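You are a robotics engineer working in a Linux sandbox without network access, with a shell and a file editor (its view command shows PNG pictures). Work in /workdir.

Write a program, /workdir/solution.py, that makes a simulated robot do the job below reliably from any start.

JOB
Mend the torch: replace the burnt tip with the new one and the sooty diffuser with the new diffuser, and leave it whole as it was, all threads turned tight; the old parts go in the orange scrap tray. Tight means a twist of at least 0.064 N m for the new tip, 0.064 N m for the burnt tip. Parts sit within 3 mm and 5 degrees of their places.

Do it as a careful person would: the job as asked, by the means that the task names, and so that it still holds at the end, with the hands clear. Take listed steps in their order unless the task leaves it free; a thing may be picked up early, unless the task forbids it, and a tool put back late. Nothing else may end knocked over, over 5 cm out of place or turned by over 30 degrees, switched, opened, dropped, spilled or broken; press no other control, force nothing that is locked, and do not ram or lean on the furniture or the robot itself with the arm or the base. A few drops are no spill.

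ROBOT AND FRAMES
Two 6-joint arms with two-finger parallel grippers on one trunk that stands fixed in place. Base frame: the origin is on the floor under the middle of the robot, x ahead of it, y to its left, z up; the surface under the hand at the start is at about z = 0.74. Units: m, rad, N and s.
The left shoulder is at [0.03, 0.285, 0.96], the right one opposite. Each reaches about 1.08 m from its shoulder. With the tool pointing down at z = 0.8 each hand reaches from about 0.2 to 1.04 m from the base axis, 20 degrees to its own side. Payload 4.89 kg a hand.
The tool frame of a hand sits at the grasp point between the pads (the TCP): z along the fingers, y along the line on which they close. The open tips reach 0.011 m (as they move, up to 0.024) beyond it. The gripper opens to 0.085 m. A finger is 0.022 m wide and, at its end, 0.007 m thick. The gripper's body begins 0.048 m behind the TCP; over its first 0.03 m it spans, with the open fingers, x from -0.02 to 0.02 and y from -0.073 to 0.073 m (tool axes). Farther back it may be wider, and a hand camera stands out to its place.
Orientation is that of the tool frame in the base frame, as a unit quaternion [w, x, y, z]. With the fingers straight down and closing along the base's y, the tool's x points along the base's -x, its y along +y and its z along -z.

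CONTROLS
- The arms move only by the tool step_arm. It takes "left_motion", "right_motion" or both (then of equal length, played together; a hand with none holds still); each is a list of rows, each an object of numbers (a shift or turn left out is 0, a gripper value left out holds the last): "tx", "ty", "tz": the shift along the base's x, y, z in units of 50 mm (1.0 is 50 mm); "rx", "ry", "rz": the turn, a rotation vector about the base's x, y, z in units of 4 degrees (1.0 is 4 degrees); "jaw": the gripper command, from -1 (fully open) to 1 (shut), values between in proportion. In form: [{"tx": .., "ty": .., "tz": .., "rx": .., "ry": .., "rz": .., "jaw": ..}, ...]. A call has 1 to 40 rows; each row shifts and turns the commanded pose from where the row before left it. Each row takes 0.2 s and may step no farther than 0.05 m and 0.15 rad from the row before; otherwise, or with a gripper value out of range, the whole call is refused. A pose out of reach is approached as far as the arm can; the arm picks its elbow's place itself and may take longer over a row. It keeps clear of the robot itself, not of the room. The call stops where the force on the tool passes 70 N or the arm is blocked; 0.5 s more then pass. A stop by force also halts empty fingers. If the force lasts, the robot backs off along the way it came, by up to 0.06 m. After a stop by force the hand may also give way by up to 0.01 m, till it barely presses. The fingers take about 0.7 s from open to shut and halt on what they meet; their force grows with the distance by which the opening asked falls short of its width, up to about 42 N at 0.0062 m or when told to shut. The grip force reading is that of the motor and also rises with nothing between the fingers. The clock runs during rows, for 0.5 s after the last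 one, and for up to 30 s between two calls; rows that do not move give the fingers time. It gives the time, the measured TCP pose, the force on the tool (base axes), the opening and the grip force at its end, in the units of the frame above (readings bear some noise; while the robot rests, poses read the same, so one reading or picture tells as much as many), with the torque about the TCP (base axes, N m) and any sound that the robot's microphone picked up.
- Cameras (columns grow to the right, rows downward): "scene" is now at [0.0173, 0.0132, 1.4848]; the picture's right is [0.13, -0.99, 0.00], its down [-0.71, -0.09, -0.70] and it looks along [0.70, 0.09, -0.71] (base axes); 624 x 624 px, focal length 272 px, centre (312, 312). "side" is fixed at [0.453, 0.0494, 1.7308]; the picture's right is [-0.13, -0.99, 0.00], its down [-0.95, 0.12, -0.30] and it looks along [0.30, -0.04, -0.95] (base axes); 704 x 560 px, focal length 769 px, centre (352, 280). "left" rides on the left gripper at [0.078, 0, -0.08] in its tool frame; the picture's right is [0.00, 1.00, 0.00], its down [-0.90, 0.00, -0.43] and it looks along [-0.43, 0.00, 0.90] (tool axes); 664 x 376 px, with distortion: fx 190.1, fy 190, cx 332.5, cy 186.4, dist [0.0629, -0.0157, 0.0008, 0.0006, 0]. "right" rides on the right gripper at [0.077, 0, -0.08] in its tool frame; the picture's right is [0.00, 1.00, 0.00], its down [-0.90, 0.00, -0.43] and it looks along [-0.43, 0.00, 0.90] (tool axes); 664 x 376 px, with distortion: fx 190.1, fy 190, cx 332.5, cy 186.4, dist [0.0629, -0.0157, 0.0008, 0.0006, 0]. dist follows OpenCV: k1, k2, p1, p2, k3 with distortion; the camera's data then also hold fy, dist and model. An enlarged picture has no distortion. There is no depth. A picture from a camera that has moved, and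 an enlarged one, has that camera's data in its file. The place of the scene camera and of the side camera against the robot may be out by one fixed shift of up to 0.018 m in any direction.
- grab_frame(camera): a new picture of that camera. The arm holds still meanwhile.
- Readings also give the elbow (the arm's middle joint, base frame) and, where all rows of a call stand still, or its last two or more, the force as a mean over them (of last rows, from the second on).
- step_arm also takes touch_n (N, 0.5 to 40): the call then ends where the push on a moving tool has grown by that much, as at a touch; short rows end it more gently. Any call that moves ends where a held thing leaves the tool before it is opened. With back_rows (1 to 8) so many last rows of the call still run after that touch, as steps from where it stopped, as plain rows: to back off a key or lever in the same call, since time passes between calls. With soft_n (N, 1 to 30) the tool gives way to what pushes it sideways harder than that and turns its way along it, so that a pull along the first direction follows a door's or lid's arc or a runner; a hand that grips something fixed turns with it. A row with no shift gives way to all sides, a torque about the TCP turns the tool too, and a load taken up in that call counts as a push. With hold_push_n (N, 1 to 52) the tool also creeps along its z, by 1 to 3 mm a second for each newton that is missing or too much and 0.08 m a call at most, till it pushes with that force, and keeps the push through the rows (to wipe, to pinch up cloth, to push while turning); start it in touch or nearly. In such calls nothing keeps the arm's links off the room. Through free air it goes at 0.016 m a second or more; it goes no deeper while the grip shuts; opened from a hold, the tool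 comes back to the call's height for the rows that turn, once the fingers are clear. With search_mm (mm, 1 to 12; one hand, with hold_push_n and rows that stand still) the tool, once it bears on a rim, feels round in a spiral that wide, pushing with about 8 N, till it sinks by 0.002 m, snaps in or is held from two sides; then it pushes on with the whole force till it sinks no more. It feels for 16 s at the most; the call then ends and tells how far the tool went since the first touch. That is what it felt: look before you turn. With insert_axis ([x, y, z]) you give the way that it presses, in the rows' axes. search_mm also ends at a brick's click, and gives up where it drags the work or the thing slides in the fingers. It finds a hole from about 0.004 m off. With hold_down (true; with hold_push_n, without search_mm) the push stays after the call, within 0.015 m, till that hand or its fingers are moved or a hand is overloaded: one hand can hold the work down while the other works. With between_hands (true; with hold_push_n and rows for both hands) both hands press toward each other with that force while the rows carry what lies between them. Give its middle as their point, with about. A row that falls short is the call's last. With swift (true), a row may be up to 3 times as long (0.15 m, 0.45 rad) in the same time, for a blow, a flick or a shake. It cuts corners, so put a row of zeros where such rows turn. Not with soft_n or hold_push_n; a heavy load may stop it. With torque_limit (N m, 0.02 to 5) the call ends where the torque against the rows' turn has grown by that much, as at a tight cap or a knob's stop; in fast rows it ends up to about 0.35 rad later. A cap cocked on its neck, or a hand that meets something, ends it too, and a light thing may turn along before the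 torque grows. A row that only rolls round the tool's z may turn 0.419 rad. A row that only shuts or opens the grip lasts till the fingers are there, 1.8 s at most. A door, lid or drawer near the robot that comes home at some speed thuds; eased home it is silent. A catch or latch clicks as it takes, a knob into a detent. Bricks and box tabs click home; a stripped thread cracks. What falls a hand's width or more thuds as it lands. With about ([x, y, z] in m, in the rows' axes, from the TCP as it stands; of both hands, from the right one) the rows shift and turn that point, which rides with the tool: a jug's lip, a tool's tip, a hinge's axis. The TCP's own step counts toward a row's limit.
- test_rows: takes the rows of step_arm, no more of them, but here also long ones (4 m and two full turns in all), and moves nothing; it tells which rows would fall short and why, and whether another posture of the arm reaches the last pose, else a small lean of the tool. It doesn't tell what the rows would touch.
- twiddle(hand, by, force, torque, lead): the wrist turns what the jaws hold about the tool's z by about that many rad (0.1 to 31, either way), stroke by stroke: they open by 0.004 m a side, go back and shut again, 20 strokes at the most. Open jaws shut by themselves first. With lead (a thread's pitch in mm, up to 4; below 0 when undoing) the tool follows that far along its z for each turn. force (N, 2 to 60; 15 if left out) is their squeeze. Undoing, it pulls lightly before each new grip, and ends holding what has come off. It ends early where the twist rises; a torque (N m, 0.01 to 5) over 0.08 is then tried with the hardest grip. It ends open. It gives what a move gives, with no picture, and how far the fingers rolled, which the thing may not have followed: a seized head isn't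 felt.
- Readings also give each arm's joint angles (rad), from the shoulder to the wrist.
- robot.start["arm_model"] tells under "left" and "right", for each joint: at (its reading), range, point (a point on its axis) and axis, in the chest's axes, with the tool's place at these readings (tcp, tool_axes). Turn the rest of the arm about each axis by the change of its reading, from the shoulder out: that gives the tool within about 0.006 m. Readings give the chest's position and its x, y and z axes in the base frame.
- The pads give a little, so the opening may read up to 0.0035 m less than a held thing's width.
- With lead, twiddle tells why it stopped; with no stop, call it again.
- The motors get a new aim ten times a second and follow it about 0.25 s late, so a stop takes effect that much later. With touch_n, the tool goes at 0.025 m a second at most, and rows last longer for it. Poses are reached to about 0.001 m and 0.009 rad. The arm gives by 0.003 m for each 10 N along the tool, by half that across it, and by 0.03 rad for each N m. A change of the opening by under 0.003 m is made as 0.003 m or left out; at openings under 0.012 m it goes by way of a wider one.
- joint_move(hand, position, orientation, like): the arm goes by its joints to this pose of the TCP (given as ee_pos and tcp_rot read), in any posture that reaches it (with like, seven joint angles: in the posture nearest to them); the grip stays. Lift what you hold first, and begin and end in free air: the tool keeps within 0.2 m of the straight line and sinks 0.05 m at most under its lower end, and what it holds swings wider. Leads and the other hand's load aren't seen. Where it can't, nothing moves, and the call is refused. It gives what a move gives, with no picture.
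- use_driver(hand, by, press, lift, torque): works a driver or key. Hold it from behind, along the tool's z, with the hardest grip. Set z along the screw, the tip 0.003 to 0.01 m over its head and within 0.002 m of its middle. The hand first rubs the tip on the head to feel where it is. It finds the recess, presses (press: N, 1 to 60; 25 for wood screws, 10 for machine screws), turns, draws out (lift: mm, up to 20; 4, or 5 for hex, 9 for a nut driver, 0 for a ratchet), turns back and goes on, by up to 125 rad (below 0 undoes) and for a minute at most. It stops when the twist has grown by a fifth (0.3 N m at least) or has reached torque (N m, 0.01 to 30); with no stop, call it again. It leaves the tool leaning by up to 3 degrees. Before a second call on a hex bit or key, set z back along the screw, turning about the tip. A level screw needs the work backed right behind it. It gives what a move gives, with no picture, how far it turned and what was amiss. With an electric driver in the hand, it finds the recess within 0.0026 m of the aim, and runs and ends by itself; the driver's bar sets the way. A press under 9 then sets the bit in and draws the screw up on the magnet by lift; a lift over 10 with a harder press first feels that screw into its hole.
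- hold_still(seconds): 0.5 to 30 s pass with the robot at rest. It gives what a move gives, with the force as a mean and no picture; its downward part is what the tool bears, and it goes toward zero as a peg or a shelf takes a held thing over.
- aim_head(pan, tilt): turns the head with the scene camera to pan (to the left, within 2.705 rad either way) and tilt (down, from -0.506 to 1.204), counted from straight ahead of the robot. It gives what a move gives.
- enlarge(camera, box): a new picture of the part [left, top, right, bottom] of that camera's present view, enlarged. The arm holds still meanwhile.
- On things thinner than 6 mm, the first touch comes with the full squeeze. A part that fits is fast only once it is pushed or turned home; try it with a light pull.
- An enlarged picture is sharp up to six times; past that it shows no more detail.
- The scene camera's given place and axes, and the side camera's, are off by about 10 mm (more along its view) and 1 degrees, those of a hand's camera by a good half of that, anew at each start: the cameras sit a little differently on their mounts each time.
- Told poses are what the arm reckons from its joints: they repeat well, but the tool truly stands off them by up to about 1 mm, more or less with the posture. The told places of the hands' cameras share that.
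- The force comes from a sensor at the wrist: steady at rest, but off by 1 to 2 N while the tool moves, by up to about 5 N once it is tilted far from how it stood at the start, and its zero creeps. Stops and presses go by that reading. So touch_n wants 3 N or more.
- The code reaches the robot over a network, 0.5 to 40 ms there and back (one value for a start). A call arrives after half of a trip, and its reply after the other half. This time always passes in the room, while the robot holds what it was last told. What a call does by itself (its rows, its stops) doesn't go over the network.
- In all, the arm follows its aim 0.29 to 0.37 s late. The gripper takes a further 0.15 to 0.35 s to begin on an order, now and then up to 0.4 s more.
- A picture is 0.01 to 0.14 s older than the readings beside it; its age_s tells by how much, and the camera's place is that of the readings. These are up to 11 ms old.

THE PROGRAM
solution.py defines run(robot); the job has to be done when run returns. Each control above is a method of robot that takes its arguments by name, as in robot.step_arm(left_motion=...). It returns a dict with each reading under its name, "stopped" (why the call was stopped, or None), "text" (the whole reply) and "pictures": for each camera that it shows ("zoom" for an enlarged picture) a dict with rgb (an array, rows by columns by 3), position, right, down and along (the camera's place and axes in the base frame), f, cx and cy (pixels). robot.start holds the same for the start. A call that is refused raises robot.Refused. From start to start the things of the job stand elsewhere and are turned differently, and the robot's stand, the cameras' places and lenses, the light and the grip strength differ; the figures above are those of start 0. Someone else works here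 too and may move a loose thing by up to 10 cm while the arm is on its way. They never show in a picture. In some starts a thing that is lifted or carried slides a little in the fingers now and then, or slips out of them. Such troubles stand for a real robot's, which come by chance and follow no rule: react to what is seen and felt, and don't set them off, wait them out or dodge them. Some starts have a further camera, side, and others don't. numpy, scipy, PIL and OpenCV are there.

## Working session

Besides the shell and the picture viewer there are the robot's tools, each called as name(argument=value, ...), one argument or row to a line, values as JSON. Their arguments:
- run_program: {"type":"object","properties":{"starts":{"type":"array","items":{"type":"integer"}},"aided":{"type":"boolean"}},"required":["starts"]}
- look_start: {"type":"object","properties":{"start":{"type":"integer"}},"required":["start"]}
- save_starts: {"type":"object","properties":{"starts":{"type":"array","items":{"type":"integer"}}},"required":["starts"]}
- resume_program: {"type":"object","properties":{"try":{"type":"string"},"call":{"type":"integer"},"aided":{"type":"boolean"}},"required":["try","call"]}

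Start 0 reads:
time: 0.0
left_ee_pos: [0.5313, 0.1798, 1.115]
left_tcp_rot: [0.0, 0.0, 1.0, 0.0]
left_force: [0.0, 0.0, 0.0]
left_ft_torque: [0.0, 0.0, 0.0]
left_grip_width: 0.0852
left_grip_force: 0.0
left_joint angles: [0.215, 0.049, 0.0, 1.59, 1.639, 1.571, 0.215]
left_elbow: [0.0789, 0.4092, 1.384]
right_ee_pos: [0.5096, -0.233, 1.0791]
right_tcp_rot: [0.0, 0.0, 1.0, 0.0]
right_force: [0.0, 0.0, 0.0]
right_ft_torque: [0.0, 0.0, 0.0]
right_grip_width: 0.0852
right_grip_force: 0.1
right_joint angles: [0.115, -0.044, 0.0, 1.777, 1.733, 1.571, 0.115]
right_elbow: [0.041, -0.4151, 1.3852]
chest position: [0.0001, 0.0003, 0.9601]
chest axes: [[1.0, 0.0, 0.0], [0.0, 1.0, 0.0], [0.0, 0.0, 1.0]]
head pan, tilt: [0.127, 0.794]
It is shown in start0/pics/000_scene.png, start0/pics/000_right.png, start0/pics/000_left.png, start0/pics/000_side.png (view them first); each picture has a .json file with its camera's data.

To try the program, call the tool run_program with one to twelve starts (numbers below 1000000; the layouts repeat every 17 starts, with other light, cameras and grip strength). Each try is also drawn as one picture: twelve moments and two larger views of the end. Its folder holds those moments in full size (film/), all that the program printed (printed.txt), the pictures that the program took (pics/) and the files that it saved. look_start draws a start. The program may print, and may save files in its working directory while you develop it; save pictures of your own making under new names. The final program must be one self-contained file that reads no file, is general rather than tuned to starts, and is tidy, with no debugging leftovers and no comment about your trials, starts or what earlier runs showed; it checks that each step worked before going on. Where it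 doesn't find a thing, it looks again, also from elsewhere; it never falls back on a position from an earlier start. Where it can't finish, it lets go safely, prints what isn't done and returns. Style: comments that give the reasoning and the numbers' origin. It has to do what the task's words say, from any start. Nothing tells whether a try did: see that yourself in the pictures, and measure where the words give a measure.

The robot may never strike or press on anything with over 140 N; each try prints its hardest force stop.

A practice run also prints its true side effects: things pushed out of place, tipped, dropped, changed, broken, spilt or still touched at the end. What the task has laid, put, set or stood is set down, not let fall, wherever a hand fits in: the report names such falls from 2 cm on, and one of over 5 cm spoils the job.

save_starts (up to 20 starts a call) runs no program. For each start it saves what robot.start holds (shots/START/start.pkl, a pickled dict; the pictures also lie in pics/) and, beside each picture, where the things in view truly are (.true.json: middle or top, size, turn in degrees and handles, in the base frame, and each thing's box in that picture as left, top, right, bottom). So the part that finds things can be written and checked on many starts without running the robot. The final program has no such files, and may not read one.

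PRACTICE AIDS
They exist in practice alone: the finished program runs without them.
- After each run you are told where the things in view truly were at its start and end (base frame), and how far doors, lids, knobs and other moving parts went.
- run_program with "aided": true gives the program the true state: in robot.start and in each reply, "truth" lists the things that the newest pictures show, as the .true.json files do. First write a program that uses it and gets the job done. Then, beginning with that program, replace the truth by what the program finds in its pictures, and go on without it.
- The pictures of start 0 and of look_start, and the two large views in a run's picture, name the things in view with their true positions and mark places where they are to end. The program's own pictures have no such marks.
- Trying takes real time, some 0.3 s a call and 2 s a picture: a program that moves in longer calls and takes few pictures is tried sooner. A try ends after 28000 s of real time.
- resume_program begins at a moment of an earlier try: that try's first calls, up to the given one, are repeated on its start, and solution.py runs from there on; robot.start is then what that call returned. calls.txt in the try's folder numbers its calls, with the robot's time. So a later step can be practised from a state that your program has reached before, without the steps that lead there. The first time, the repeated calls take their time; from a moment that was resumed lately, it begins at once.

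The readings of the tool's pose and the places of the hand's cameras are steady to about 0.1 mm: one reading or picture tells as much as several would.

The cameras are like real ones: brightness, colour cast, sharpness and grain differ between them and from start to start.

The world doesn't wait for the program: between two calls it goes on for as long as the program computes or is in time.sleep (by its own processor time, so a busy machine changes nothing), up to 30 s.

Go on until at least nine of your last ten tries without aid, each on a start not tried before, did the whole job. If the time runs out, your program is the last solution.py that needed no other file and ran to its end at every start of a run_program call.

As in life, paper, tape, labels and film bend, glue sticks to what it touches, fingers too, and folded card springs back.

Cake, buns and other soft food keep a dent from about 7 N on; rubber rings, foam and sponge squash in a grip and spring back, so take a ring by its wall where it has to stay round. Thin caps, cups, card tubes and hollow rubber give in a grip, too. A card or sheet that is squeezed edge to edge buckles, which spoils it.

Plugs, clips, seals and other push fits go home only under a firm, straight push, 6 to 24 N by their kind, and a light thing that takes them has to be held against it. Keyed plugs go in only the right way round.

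```bash
cd /workdir; ls -laR . | head -50; cat start0/pics/*.json; nproc; free -g; python3 -c "import cv2, scipy, numpy, sys; print(cv2.__version__, scipy.__version__, numpy.__version__, sys.version)"
```

```text
.:
total 16
drwxr-xr-x  4 agent agent 4096 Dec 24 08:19 .
drwxr-xr-x 22 root  root  4096 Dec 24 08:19 ..
drwxr-xr-x  2 agent agent 4096 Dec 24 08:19 pics
drwxr-xr-x  3 agent agent 4096 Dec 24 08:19 start0

./pics:
total 8
drwxr-xr-x 2 agent agent 4096 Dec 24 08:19 .
drwxr-xr-x 4 agent agent 4096 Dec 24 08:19 ..

./start0:
total 12
drwxr-xr-x 3 agent agent 4096 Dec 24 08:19 .
drwxr-xr-x 4 agent agent 4096 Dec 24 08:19 ..
drwxr-xr-x 2 agent agent 4096 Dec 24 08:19 pics

./start0/pics:
total 1632
drwxr-xr-x 2 agent agent   4096 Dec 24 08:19 .
drwxr-xr-x 3 agent agent   4096 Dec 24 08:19 ..
-rw-r--r-- 1 agent agent    271 Jan  1  1970 000_left.json
-rw-r--r-- 1 agent agent 312486 Jan  1  1970 000_left.png
-rw-r--r-- 1 agent agent    275 Jan  1  1970 000_right.json
-rw-r--r-- 1 agent agent 320488 Jan  1  1970 000_right.png
-rw-r--r-- 1 agent agent    197 Jan  1  1970 000_scene.json
-rw-r--r-- 1 agent agent 555528 Jan  1  1970 000_scene.png
-rw-r--r-- 1 agent agent    198 Jan  1  1970 000_side.json
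-rw-r--r-- 1 agent agent 447194 Jan  1  1970 000_side.png
{"position": [0.454, 0.1803, 1.1943], "right": [-0.0, 1.0, -0.0002], "down": [0.9035, 0.0001, 0.4285], "along": [0.4285, -0.0002, -0.9035], "f": 190.1, "cx": 332.5, "cy": 186.4, "fy": 190.0, "dist": [0.0629, -0.0157, 0.0008, 0.0006, 0], "model": "radial", "age_s": 0.027}{"position": [0.4318, -0.2322, 1.1594], "right": [-0.0004, 1.0, -0.0012], "down": [0.9033, 0.0009, 0.4289], "along": [0.4289, -0.001, -0.9033], "f": 190.1, "cx": 332.5, "cy": 186.4, "fy": 190.0, "dist": [0.0629, -0.0157, 0.0008, 0.0006, 0], "model": "radial", "age_s": 0.022}{"position": [0.0173, 0.0132, 1.4848], "right": [0.1266, -0.992, 0.0], "down": [-0.7074, -0.0902, -0.7011], "along": [0.6954, 0.0887, -0.7131], "f": 272.0, "cx": 312.0, "cy": 312.0, "age_s": 0.041}{"position": [0.453, 0.0494, 1.7308], "right": [-0.1272, -0.9919, 0.0], "down": [-0.9463, 0.1214, -0.2995], "along": [0.2971, -0.0381, -0.9541], "f": 769.3, "cx": 352.0, "cy": 280.0, "age_s": 0.105}2
               total        used        free      shared  buff/cache   available
Mem:               3           0           3           0           0           3
Swap:              0           0           0
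4.12.0 1.16.1 2.3.5 3.13.15 (main, Aug  5 2026, 12:25:43) [GCC 15.3.0]
```

View /workdir/start0/pics/000_scene.png

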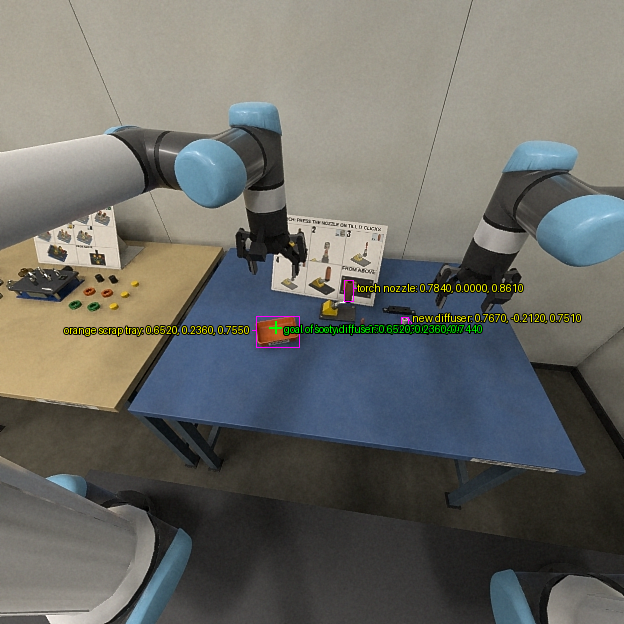

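View /workdir/start0/pics/000_side.png

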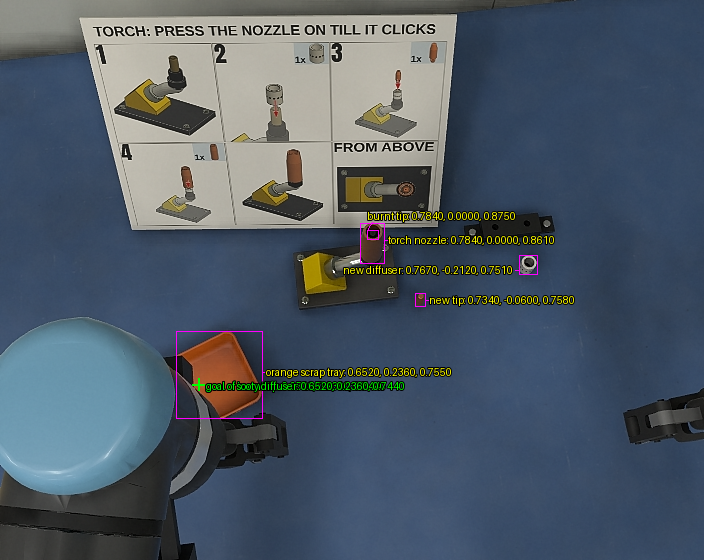

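View /workdir/start0/pics/000_left.png

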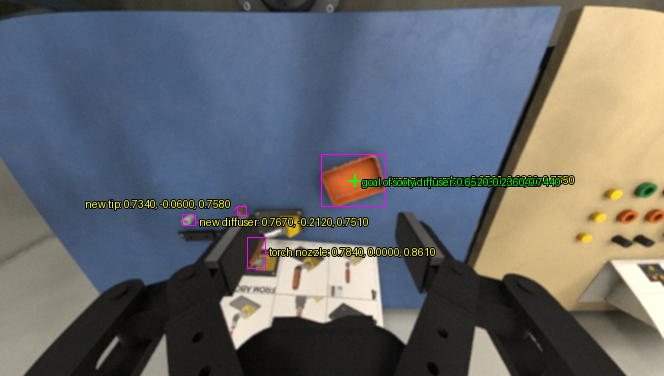

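View /workdir/start0/pics/000_right.png

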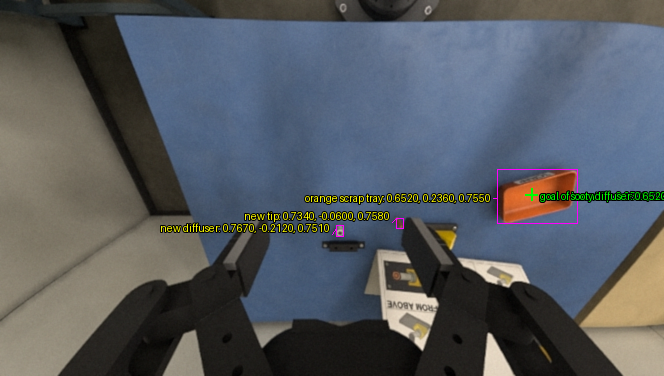

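save_starts(
  starts=[0,1,2,3,4,5,6,7,8,9,10,11,12,13,14,15,16],
)

```text
shots/0: start.pkl, pics/000_scene.true.json, pics/000_right.true.json, pics/000_left.true.json, pics/000_side.true.json
shots/1: start.pkl, pics/000_scene.true.json, pics/000_right.true.json, pics/000_left.true.json, pics/000_side.true.json
shots/2: start.pkl, pics/000_scene.true.json, pics/000_right.true.json, pics/000_left.true.json, pics/000_side.true.json
shots/3: start.pkl, pics/000_scene.true.json, pics/000_right.true.json, pics/000_left.true.json, pics/000_side.true.json
shots/4: start.pkl, pics/000_scene.true.json, pics/000_right.true.json, pics/000_left.true.json, pics/000_side.true.json
shots/5: start.pkl, pics/000_scene.true.json, pics/000_right.true.json, pics/000_left.true.json, pics/000_side.true.json
shots/6: start.pkl, pics/000_scene.true.json, pics/000_right.true.json, pics/000_left.true.json, pics/000_side.true.json
shots/7: start.pkl, pics/000_scene.true.json, pics/000_right.true.json, pics/000_left.true.json, pics/000_side.true.json
shots/8: start.pkl, pics/000_scene.true.json, pics/000_right.true.json, pics/000_left.true.json, pics/000_side.true.json
shots/9: start.pkl, pics/000_scene.true.json, pics/000_right.true.json, pics/000_left.true.json, pics/000_side.true.json
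shots/10: start.pkl, pics/000_scene.true.json, pics/000_right.true.json, pics/000_left.true.json, pics/000_side.true.json
shots/11: start.pkl, pics/000_scene.true.json, pics/000_right.true.json, pics/000_left.true.json, pics/000_side.true.json
shots/12: start.pkl, pics/000_scene.true.json, pics/000_right.true.json, pics/000_left.true.json, pics/000_side.true.json
shots/13: start.pkl, pics/000_scene.true.json, pics/000_right.true.json, pics/000_left.true.json, pics/000_side.true.json
shots/14: start.pkl, pics/000_scene.true.json, pics/000_right.true.json, pics/000_left.true.json, pics/000_side.true.json
shots/15: start.pkl, pics/000_scene.true.json, pics/000_right.true.json, pics/000_left.true.json, pics/000_side.true.json
shots/16: start.pkl, pics/000_scene.true.json, pics/000_right.true.json, pics/000_left.true.json, pics/000_side.true.json
```

```bash
cd /workdir; ls shots/0/pics; cat shots/0/pics/000_side.true.json; echo; python3 -c "
import pickle
d=pickle.load(open('shots/0/start.pkl','rb'))
for k,v in d.items():
    if k=='pictures':
        for c,p in v.items(): print(c,{a:(b if a!='rgb' else b.shape) for a,b in p.items()})
    else: print(k,':',v)
"
```

```text
000_left.json
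000_left.png
000_left.true.json
000_right.json
000_right.png
000_right.true.json
000_scene.json
000_scene.png
000_scene.true.json
000_side.json
000_side.png
000_side.true.json
{"time_s": 0.0, "things": [{"name": "new diffuser", "centre": [0.767, -0.212, 0.751], "size": [0.02, 0.02, 0.022], "yaw": -21.0, "tilt": 0, "foot_top_z": [0.74, 0.762], "box": [519, 255, 537, 274]}, {"name": "new tip", "centre": [0.734, -0.06, 0.758], "size": [0.012, 0.012, 0.037], "yaw": 47.0, "tilt": 0, "foot_top_z": [0.74, 0.777], "box": [415, 293, 425, 306]}, {"name": "torch nozzle", "centre": [0.784, 0.0, 0.861], "size": [0.027, 0.027, 0.072], "yaw": -90.0, "tilt": 0, "foot_top_z": [0.825, 0.897], "box": [360, 223, 384, 263]}, {"name": "burnt tip", "centre": [0.784, 0.0, 0.875], "size": [0.012, 0.012, 0.037], "yaw": -90.0, "tilt": 0, "foot_top_z": [0.856, 0.893], "box": [367, 230, 378, 239]}, {"name": "orange scrap tray", "top": [0.652, 0.236, 0.744], "size": [0.12, 0.08], "yaw": -69.0}, {"name": "orange scrap tray", "centre": [0.652, 0.236, 0.755], "size": [0.14, 0.1, 0.03], "yaw": -69.0, "tilt": 0, "foot_top_z": [0.74, 0.77], "box": [176, 331, 262, 418]}]}
stopped : None
text : time: 0.0
left_ee_pos: [0.5313, 0.1798, 1.115]
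left_tcp_rot: [0.0, 0.0, 1.0, 0.0]
left_force: [0.0, 0.0, 0.0]
left_ft_torque: [0.0, 0.0, 0.0]
left_grip_width: 0.0852
left_grip_force: 0.0
left_joint angles: [0.215, 0.049, 0.0, 1.59, 1.639, 1.571, 0.215]
left_elbow: [0.0789, 0.4092, 1.384]
right_ee_pos: [0.5096, -0.233, 1.0791]
right_tcp_rot: [0.0, 0.0, 1.0, 0.0]
right_force: [0.0, 0.0, 0.0]
right_ft_torque: [0.0, 0.0, 0.0]
right_grip_width: 0.0852
right_grip_force: 0.1
right_joint angles: [0.115, -0.044, 0.0, 1.777, 1.733, 1.571, 0.115]
right_elbow: [0.041, -0.4151, 1.3852]
chest position: [0.0001, 0.0003, 0.9601]
chest axes: [[1.0, 0.0, 0.0], [0.0, 1.0, 0.0], [0.0, 0.0, 1.0]]
head pan, tilt: [0.127, 0.794]
time : 0.0
left_ee_pos : [0.5313, 0.1798, 1.115]
left_tcp_rot : [0.0, 0.0, 1.0, 0.0]
left_force : [0.0, 0.0, 0.0]
left_ft_torque : [0.0, 0.0, 0.0]
left_grip_width : 0.0852
left_grip_force : 0.0
left_joint angles : [0.215, 0.049, 0.0, 1.59, 1.639, 1.571, 0.215]
left_elbow : [0.0789, 0.4092, 1.384]
right_ee_pos : [0.5096, -0.233, 1.0791]
right_tcp_rot : [0.0, 0.0, 1.0, 0.0]
right_force : [0.0, 0.0, 0.0]
right_ft_torque : [0.0, 0.0, 0.0]
right_grip_width : 0.0852
right_grip_force : 0.1
right_joint angles : [0.115, -0.044, 0.0, 1.777, 1.733, 1.571, 0.115]
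right_elbow : [0.041, -0.4151, 1.3852]
chest position : [0.0001, 0.0003, 0.9601]
chest axes : [[1.0, 0.0, 0.0], [0.0, 1.0, 0.0], [0.0, 0.0, 1.0]]
head pan, tilt : [0.127, 0.794]
scene {'position': array([0.0173, 0.0132, 1.4848]), 'right': array([ 0.1266, -0.992 ,  0.    ]), 'down': array([-0.7074, -0.0902, -0.7011]), 'along': array([ 0.6954,  0.0887, -0.7131]), 'f': 272.0, 'cx': 312.0, 'cy': 312.0, 'age_s': 0.041, 'rgb': (624, 624, 3)}
right {'position': array([ 0.4318, -0.2322,  1.1594]), 'right': array([-4.0e-04,  1.0e+00, -1.2e-03]), 'down': array([9.033e-01, 9.000e-04, 4.289e-01]), 'along': array([ 0.4289, -0.001 , -0.9033]), 'f': 190.1, 'cx': 332.5, 'cy': 186.4, 'fy': 190.0, 'dist': array([ 0.0629, -0.0157,  0.0008,  0.0006,  0.    ]), 'model': 'radial', 'age_s': 0.022, 'rgb': (376, 664, 3)}
left {'position': array([0.454 , 0.1803, 1.1943]), 'right': array([-0.e+00,  1.e+00, -2.e-04]), 'down': array([9.035e-01, 1.000e-04, 4.285e-01]), 'along': array([ 4.285e-01, -2.000e-04, -9.035e-01]), 'f': 190.1, 'cx': 332.5, 'cy': 186.4, 'fy': 190.0, 'dist': array([ 0.0629, -0.0157,  0.0008,  0.0006,  0.    ]), 'model': 'radial', 'age_s': 0.027, 'rgb': (376, 664, 3)}
side {'position': array([0.453 , 0.0494, 1.7308]), 'right': array([-0.1272, -0.9919,  0.    ]), 'down': array([-0.9463,  0.1214, -0.2995]), 'along': array([ 0.2971, -0.0381, -0.9541]), 'f': 769.3, 'cx': 352.0, 'cy': 280.0, 'age_s': 0.105, 'rgb': (560, 704, 3)}
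arm_model : {'left': {'at': [0.21555, 0.04939, 0.0, 1.59087, 1.63921, 1.57149, 0.2152], 'range': [[-2.96706, 2.96706], [-1.65806, 1.95477], [0.0, 0.0], [0.03491, 2.86234], [-1.15192, 4.76475], [-2.96706, 2.96706], [-3.05433, 3.05433]], 'point': [[0.06, 0.42, 0.0], [0.0305, 0.2852, 0.0], [0.0305, 0.2852, 0.0], [0.079, 0.4087, 0.4245], [0.461, 0.3251, 0.3973], [0.4339, 0.201, 0.3973], [0.5315, 0.1797, 0.2972]], 'axis': [[0.0, 0.0, -1.0], [0.2138, 0.9769, 0.0], [0.0, 0.0, 0.0], [0.2138, 0.9769, 0.0], [-0.2138, -0.9769, 0.0], [0.9769, -0.2138, -0.001], [0.0008, -0.0009, 1.0]], 'slides': [False, False, False, False, False, False, False], 'tcp': [0.5314, 0.1798, 0.1551], 'tool_axes': [[-1.0, 0.0002, 0.0008], [0.0002, 1.0, 0.0009], [-0.0008, 0.0009, -1.0]]}, 'right': {'at': [0.11572, -0.04346, 0.0, 1.77622, 1.73259, 1.57115, 0.11537], 'range': [[-2.96706, 2.96706], [-1.65806, 1.95477], [0.0, 0.0], [0.03491, 2.86234], [-1.15192, 4.76475], [-2.96706, 2.96706], [-3.05433, 3.05433]], 'point': [[0.06, -0.42, 0.0], [0.0441, -0.2829, 0.0], [0.0441, -0.2829, 0.0], [0.0409, -0.4152, 0.4246], [0.4252, -0.3705, 0.3613], [0.4105, -0.2444, 0.3613], [0.5098, -0.2328, 0.2613]], 'axis': [[0.0, 0.0, 1.0], [-0.1155, 0.9933, 0.0], [0.0, 0.0, 0.0], [-0.1155, 0.9933, 0.0], [0.1155, -0.9933, 0.0], [-0.9933, -0.1155, 0.0004], [-0.0003, -0.0004, -1.0]], 'slides': [False, False, False, False, False, False, False], 'tcp': [0.5098, -0.2329, 0.1193], 'tool_axes': [[-1.0, -0.0004, 0.0003], [-0.0004, 1.0, -0.0004], [-0.0003, -0.0004, -1.0]]}}
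```

```bash
cd /workdir; python3 -c "
import pickle, json, glob
import numpy as np, cv2
for s in range(17):
    d=pickle.load(open(f'shots/{s}/start.pkl','rb'))
    T={}
    for f in glob.glob(f'shots/{s}/pics/*.true.json'):
        for t in json.load(open(f))['things']:
            if 'centre' in t: T[t['name']]=t
    print(s, 'L',d['left_ee_pos'],'R',d['right_ee_pos'], d['head pan, tilt'], d['chest position'], {c:(p['f'],p['rgb'].shape[:2]) for c,p in d['pictures'].items()})
    for n in sorted(T): print('    ',n,T[n]['centre'],T[n]['size'],T[n]['yaw'],T[n]['tilt'],T[n]['foot_top_z'])
ims=[]
for s in range(17):
    d=pickle.load(open(f'shots/{s}/start.pkl','rb'))
    ims.append(cv2.resize(d['pictures']['side']['rgb'],(640,510)))
ims.append(ims[0]*0)
for k in range(3):
    m=np.vstack([np.hstack(ims[6*k+3*r:6*k+3*r+3]) for r in range(2)])
    cv2.imwrite(f'pics/side_{k}.png',m[...,::-1])
"
```

```text
0 L [0.5313, 0.1798, 1.115] R [0.5096, -0.233, 1.0791] [0.127, 0.794] [0.0001, 0.0003, 0.9601] {'scene': (272.0, (624, 624)), 'right': (190.1, (376, 664)), 'left': (190.1, (376, 664)), 'side': (769.3, (560, 704))}
     burnt tip [0.784, 0.0, 0.875] [0.012, 0.012, 0.037] -90.0 0 [0.856, 0.893]
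     new diffuser [0.767, -0.212, 0.751] [0.02, 0.02, 0.022] -21.0 0 [0.74, 0.762]
     new tip [0.734, -0.06, 0.758] [0.012, 0.012, 0.037] 47.0 0 [0.74, 0.777]
     orange scrap tray [0.652, 0.236, 0.755] [0.14, 0.1, 0.03] -69.0 0 [0.74, 0.77]
     torch nozzle [0.784, 0.0, 0.861] [0.027, 0.027, 0.072] -90.0 0 [0.825, 0.897]
1 L [0.5922, 0.1867, 1.0793] R [0.6109, -0.3882, 1.1158] [-0.229, 0.574] [-0.0, 0.0002, 0.96] {'scene': (254.8, (624, 624)), 'right': (190.1, (376, 664)), 'left': (190.1, (376, 664)), 'side': (719.8, (560, 704))}
     burnt tip [0.784, -0.1, 0.875] [0.012, 0.012, 0.037] -90.0 0 [0.856, 0.893]
     new diffuser [0.714, -0.258, 0.751] [0.02, 0.02, 0.022] 155.0 0 [0.74, 0.762]
     new tip [0.926, -0.299, 0.758] [0.012, 0.012, 0.037] -30.0 0 [0.74, 0.777]
     orange scrap tray [0.722, 0.103, 0.755] [0.14, 0.1, 0.03] -67.0 0 [0.74, 0.77]
     torch nozzle [0.784, -0.1, 0.861] [0.027, 0.027, 0.072] -90.0 0 [0.825, 0.897]
2 L [0.5349, 0.1682, 1.1302] R [0.6065, -0.3474, 1.1469] [-0.131, 0.86] [0.0001, 0.0, 0.9599] {'scene': (295.6, (624, 624)), 'right': (190.1, (376, 664)), 'left': (190.1, (376, 664)), 'side': (687.0, (560, 704))}
     burnt tip [0.834, -0.05, 0.875] [0.012, 0.012, 0.037] -90.0 0 [0.856, 0.893]
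     new diffuser [0.717, -0.062, 0.751] [0.02, 0.02, 0.022] -27.0 0 [0.74, 0.762]
     new tip [0.925, -0.211, 0.758] [0.012, 0.012, 0.037] -43.0 0 [0.74, 0.777]
     orange scrap tray [0.67, 0.119, 0.755] [0.14, 0.1, 0.03] -73.0 0 [0.74, 0.77]
     torch nozzle [0.834, -0.05, 0.861] [0.027, 0.027, 0.072] -90.0 0 [0.825, 0.897]
3 L [0.5241, 0.1993, 1.1333] R [0.6116, -0.2872, 1.0933] [0.126, 0.787] [-0.0, 0.0, 0.9598] {'scene': (263.8, (624, 624)), 'right': (190.1, (376, 664)), 'left': (190.1, (376, 664)), 'side': (746.8, (560, 704))}
     burnt tip [0.784, -0.05, 0.875] [0.012, 0.012, 0.037] -90.0 0 [0.856, 0.893]
     new diffuser [0.675, -0.276, 0.751] [0.02, 0.02, 0.022] 24.0 0 [0.74, 0.762]
     new tip [0.923, -0.318, 0.758] [0.012, 0.012, 0.037] 158.0 0 [0.74, 0.777]
     orange scrap tray [0.689, 0.178, 0.755] [0.14, 0.1, 0.03] -57.0 0 [0.74, 0.77]
     torch nozzle [0.784, -0.05, 0.861] [0.027, 0.027, 0.072] -90.0 0 [0.825, 0.897]
4 L [0.6247, 0.2794, 1.0946] R [0.4972, -0.2593, 1.1589] [0.103, 0.833] [-0.0, 0.0001, 0.9599] {'scene': (243.8, (624, 624)), 'right': (190.1, (376, 664)), 'left': (190.1, (376, 664)), 'side': (739.8, (560, 704))}
     burnt tip [0.684, -0.05, 0.875] [0.012, 0.012, 0.037] -90.0 0 [0.856, 0.893]
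     leaflet [0.904, 0.067, 0.873] [0.42, 0.193, 0.265] -95.0 0 [0.74, 1.005]
     new diffuser [0.631, -0.097, 0.751] [0.02, 0.02, 0.022] 1.0 0 [0.74, 0.762]
     new tip [0.799, -0.186, 0.758] [0.012, 0.012, 0.037] -56.0 0 [0.74, 0.777]
     orange scrap tray [0.66, 0.23, 0.755] [0.14, 0.1, 0.03] -50.0 0 [0.74, 0.77]
     torch nozzle [0.684, -0.05, 0.861] [0.027, 0.027, 0.072] -90.0 0 [0.825, 0.897]
5 L [0.5571, 0.2598, 1.1539] R [0.6556, -0.2533, 1.086] [0.079, 0.639] [-0.0001, -0.0, 0.96] {'scene': (267.6, (624, 624)), 'right': (190.1, (376, 664)), 'left': (190.1, (376, 664)), 'side': (697.4, (560, 704))}
     burnt tip [0.834, 0.0, 0.875] [0.012, 0.012, 0.037] -90.0 0 [0.856, 0.893]
     new diffuser [0.708, -0.169, 0.751] [0.02, 0.02, 0.022] -29.0 0 [0.74, 0.762]
     new tip [0.822, -0.117, 0.758] [0.012, 0.012, 0.037] 30.0 0 [0.74, 0.777]
     torch nozzle [0.834, 0.0, 0.861] [0.027, 0.027, 0.072] -90.0 0 [0.825, 0.897]
6 L [0.5365, 0.1618, 1.1123] R [0.6384, -0.4917, 1.0688] [-0.154, 0.726] [-0.0002, 0.0002, 0.9599] {'scene': (264.8, (624, 624)), 'right': (190.1, (376, 664)), 'left': (190.1, (376, 664)), 'side': (657.0, (560, 704))}
     burnt tip [0.834, -0.1, 0.875] [0.012, 0.012, 0.037] -90.0 0 [0.856, 0.893]
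     new diffuser [0.686, -0.258, 0.751] [0.02, 0.02, 0.022] -171.0 0 [0.74, 0.762]
     new tip [0.796, -0.296, 0.758] [0.012, 0.012, 0.037] 80.0 0 [0.74, 0.777]
     orange scrap tray [0.789, 0.095, 0.755] [0.14, 0.1, 0.03] -70.0 0 [0.74, 0.77]
     torch nozzle [0.834, -0.1, 0.861] [0.027, 0.027, 0.072] -90.0 0 [0.825, 0.897]
7 L [0.5378, 0.1578, 1.074] R [0.6166, -0.2758, 1.0728] [-0.094, 0.618] [0.0001, -0.0001, 0.9599] {'scene': (280.2, (624, 624)), 'right': (190.1, (376, 664)), 'left': (190.1, (376, 664)), 'side': (734.8, (560, 704))}
     burnt tip [0.784, -0.05, 0.875] [0.012, 0.012, 0.037] -90.0 0 [0.856, 0.893]
     new diffuser [0.807, -0.136, 0.751] [0.02, 0.02, 0.022] -172.0 0 [0.74, 0.762]
     new tip [0.675, -0.105, 0.758] [0.012, 0.012, 0.037] -107.0 0 [0.74, 0.777]
     orange scrap tray [0.683, 0.174, 0.755] [0.14, 0.1, 0.03] -109.0 0 [0.74, 0.77]
     torch nozzle [0.784, -0.05, 0.861] [0.027, 0.027, 0.072] -90.0 0 [0.825, 0.897]
8 L [0.464, 0.0974, 1.1749] R [0.5522, -0.2726, 1.1655] [-0.049, 0.623] [0.0002, 0.0, 0.9602] {'scene': (264.4, (624, 624)), 'right': (190.1, (376, 664)), 'left': (190.1, (376, 664)), 'side': (678.8, (560, 704))}
     burnt tip [0.684, -0.05, 0.875] [0.012, 0.012, 0.037] -90.0 0 [0.856, 0.893]
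     new diffuser [0.623, -0.231, 0.751] [0.02, 0.02, 0.022] -22.0 0 [0.74, 0.762]
     new tip [0.691, -0.297, 0.746] [0.012, 0.012, 0.037] -71.0 90 [0.739, 0.753]
     torch nozzle [0.684, -0.05, 0.861] [0.027, 0.027, 0.072] -90.0 0 [0.825, 0.897]
9 L [0.523, 0.2017, 1.1652] R [0.5148, -0.2209, 1.1651] [0.103, 0.784] [-0.0002, -0.0001, 0.9601] {'scene': (287.7, (624, 624)), 'right': (190.1, (376, 664)), 'left': (190.1, (376, 664)), 'side': (661.0, (560, 704))}
     burnt tip [0.784, 0.0, 0.875] [0.012, 0.012, 0.037] -90.0 0 [0.856, 0.893]
     new diffuser [0.686, 0.036, 0.751] [0.02, 0.02, 0.022] 132.0 0 [0.74, 0.762]
     new tip [0.686, -0.16, 0.758] [0.012, 0.012, 0.037] -47.0 0 [0.74, 0.777]
     orange scrap tray [0.639, 0.214, 0.755] [0.14, 0.1, 0.03] -63.0 0 [0.74, 0.77]
     torch nozzle [0.784, 0.0, 0.861] [0.027, 0.027, 0.072] -90.0 0 [0.825, 0.897]
10 L [0.6528, 0.2784, 1.0894] R [0.5596, -0.2865, 1.145] [0.117, 0.756] [0.0, -0.0001, 0.9601] {'scene': (268.5, (624, 624)), 'right': (190.1, (376, 664)), 'left': (190.1, (376, 664)), 'side': (769.3, (560, 704))}
     burnt tip [0.834, -0.05, 0.875] [0.012, 0.012, 0.037] -90.0 0 [0.856, 0.893]
     new diffuser [0.792, -0.146, 0.751] [0.02, 0.02, 0.022] -32.0 0 [0.74, 0.762]
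     new tip [0.892, -0.149, 0.758] [0.012, 0.012, 0.037] 95.0 0 [0.74, 0.777]
     orange scrap tray [0.737, 0.088, 0.755] [0.14, 0.1, 0.03] -114.0 0 [0.74, 0.77]
     torch nozzle [0.834, -0.05, 0.861] [0.027, 0.027, 0.072] -90.0 0 [0.825, 0.897]
11 L [0.556, 0.2481, 1.1551] R [0.5257, -0.1946, 1.0964] [-0.038, 0.78] [-0.0001, 0.0001, 0.96] {'scene': (306.6, (624, 624)), 'right': (190.1, (376, 664)), 'left': (190.1, (376, 664)), 'side': (769.3, (560, 704))}
     burnt tip [0.784, -0.05, 0.875] [0.012, 0.012, 0.037] -90.0 0 [0.856, 0.893]
     new diffuser [0.677, -0.071, 0.751] [0.02, 0.02, 0.022] -160.0 0 [0.74, 0.762]
     new tip [0.814, -0.115, 0.758] [0.012, 0.012, 0.037] 131.0 0 [0.74, 0.777]
     orange scrap tray [0.701, 0.142, 0.755] [0.14, 0.1, 0.03] -85.0 0 [0.74, 0.77]
     torch nozzle [0.784, -0.05, 0.861] [0.027, 0.027, 0.072] -90.0 0 [0.825, 0.897]
12 L [0.5113, 0.2292, 1.107] R [0.5279, -0.1887, 1.1182] [0.138, 0.853] [0.0001, -0.0, 0.9599] {'scene': (278.7, (624, 624)), 'right': (190.1, (376, 664)), 'left': (190.1, (376, 664)), 'side': (704.8, (560, 704))}
     burnt tip [0.734, -0.05, 0.875] [0.012, 0.012, 0.037] -90.0 0 [0.856, 0.893]
     new diffuser [0.563, -0.11, 0.751] [0.02, 0.02, 0.022] -34.0 0 [0.74, 0.762]
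     new tip [0.584, -0.012, 0.758] [0.012, 0.012, 0.037] -155.0 0 [0.74, 0.777]
     orange scrap tray [0.62, 0.138, 0.755] [0.14, 0.1, 0.03] -106.0 0 [0.74, 0.77]
     torch nozzle [0.734, -0.05, 0.861] [0.027, 0.027, 0.072] -90.0 0 [0.825, 0.897]
13 L [0.591, 0.2666, 1.1003] R [0.5894, -0.2692, 1.1647] [-0.159, 0.654] [-0.0, -0.0001, 0.9601] {'scene': (286.1, (624, 624)), 'right': (190.1, (376, 664)), 'left': (190.1, (376, 664)), 'side': (636.5, (560, 704))}
     burnt tip [0.784, 0.0, 0.875] [0.012, 0.012, 0.037] -90.0 0 [0.856, 0.893]
     new diffuser [0.662, 0.02, 0.751] [0.02, 0.02, 0.022] -148.0 0 [0.74, 0.762]
     new tip [0.598, -0.141, 0.758] [0.012, 0.012, 0.037] -155.0 0 [0.74, 0.777]
     orange scrap tray [0.791, 0.195, 0.755] [0.14, 0.1, 0.03] -94.0 0 [0.74, 0.77]
     torch nozzle [0.784, 0.0, 0.861] [0.027, 0.027, 0.072] -90.0 0 [0.825, 0.897]
14 L [0.541, 0.1452, 1.138] R [0.4776, -0.3788, 1.0959] [-0.251, 0.81] [-0.0, 0.0001, 0.9601] {'scene': (302.3, (624, 624)), 'right': (190.1, (376, 664)), 'left': (190.1, (376, 664)), 'side': (535.6, (560, 704))}
     burnt tip [0.784, -0.15, 0.875] [0.012, 0.012, 0.037] -90.0 0 [0.856, 0.893]
     new diffuser [0.698, -0.283, 0.751] [0.02, 0.02, 0.022] 171.0 0 [0.74, 0.762]
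     new tip [0.738, -0.25, 0.758] [0.012, 0.012, 0.037] 126.0 0 [0.74, 0.777]
     orange scrap tray [0.722, 0.087, 0.755] [0.14, 0.1, 0.03] -53.0 0 [0.74, 0.77]
     sooty diffuser [0.784, -0.15, 0.852] [0.02, 0.02, 0.022] -90.0 0 [0.841, 0.863]
     torch nozzle [0.784, -0.15, 0.861] [0.027, 0.027, 0.072] -90.0 0 [0.825, 0.897]
15 L [0.5391, 0.1543, 1.169] R [0.597, -0.3219, 1.1187] [0.058, 0.915] [-0.0001, -0.0, 0.96] {'scene': (270.4, (624, 624)), 'right': (190.1, (376, 664)), 'left': (190.1, (376, 664)), 'side': (661.0, (560, 704))}
     burnt tip [0.784, -0.05, 0.875] [0.012, 0.012, 0.037] -90.0 0 [0.856, 0.893]
     new diffuser [0.696, -0.187, 0.751] [0.02, 0.02, 0.022] -25.0 0 [0.74, 0.762]
     new tip [0.747, -0.327, 0.758] [0.012, 0.012, 0.037] -104.0 0 [0.74, 0.777]
     torch nozzle [0.784, -0.05, 0.861] [0.027, 0.027, 0.072] -90.0 0 [0.825, 0.897]
16 L [0.5228, 0.202, 1.1675] R [0.5701, -0.1761, 1.1448] [0.22, 0.878] [-0.0001, -0.0002, 0.9599] {'scene': (269.6, (624, 624)), 'right': (190.1, (376, 664)), 'left': (190.1, (376, 664)), 'side': (758.0, (560, 704))}
     burnt tip [0.684, -0.05, 0.875] [0.012, 0.012, 0.037] -90.0 0 [0.856, 0.893]
     new diffuser [0.528, -0.057, 0.751] [0.02, 0.02, 0.022] 95.0 0 [0.74, 0.762]
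     new tip [0.722, -0.035, 0.768] [0.012, 0.012, 0.037] -128.0 0 [0.75, 0.787]
     orange scrap tray [0.611, 0.218, 0.755] [0.14, 0.1, 0.03] -118.0 0 [0.74, 0.77]
     torch nozzle [0.684, -0.05, 0.861] [0.027, 0.027, 0.072] -90.0 0 [0.825, 0.897]
```

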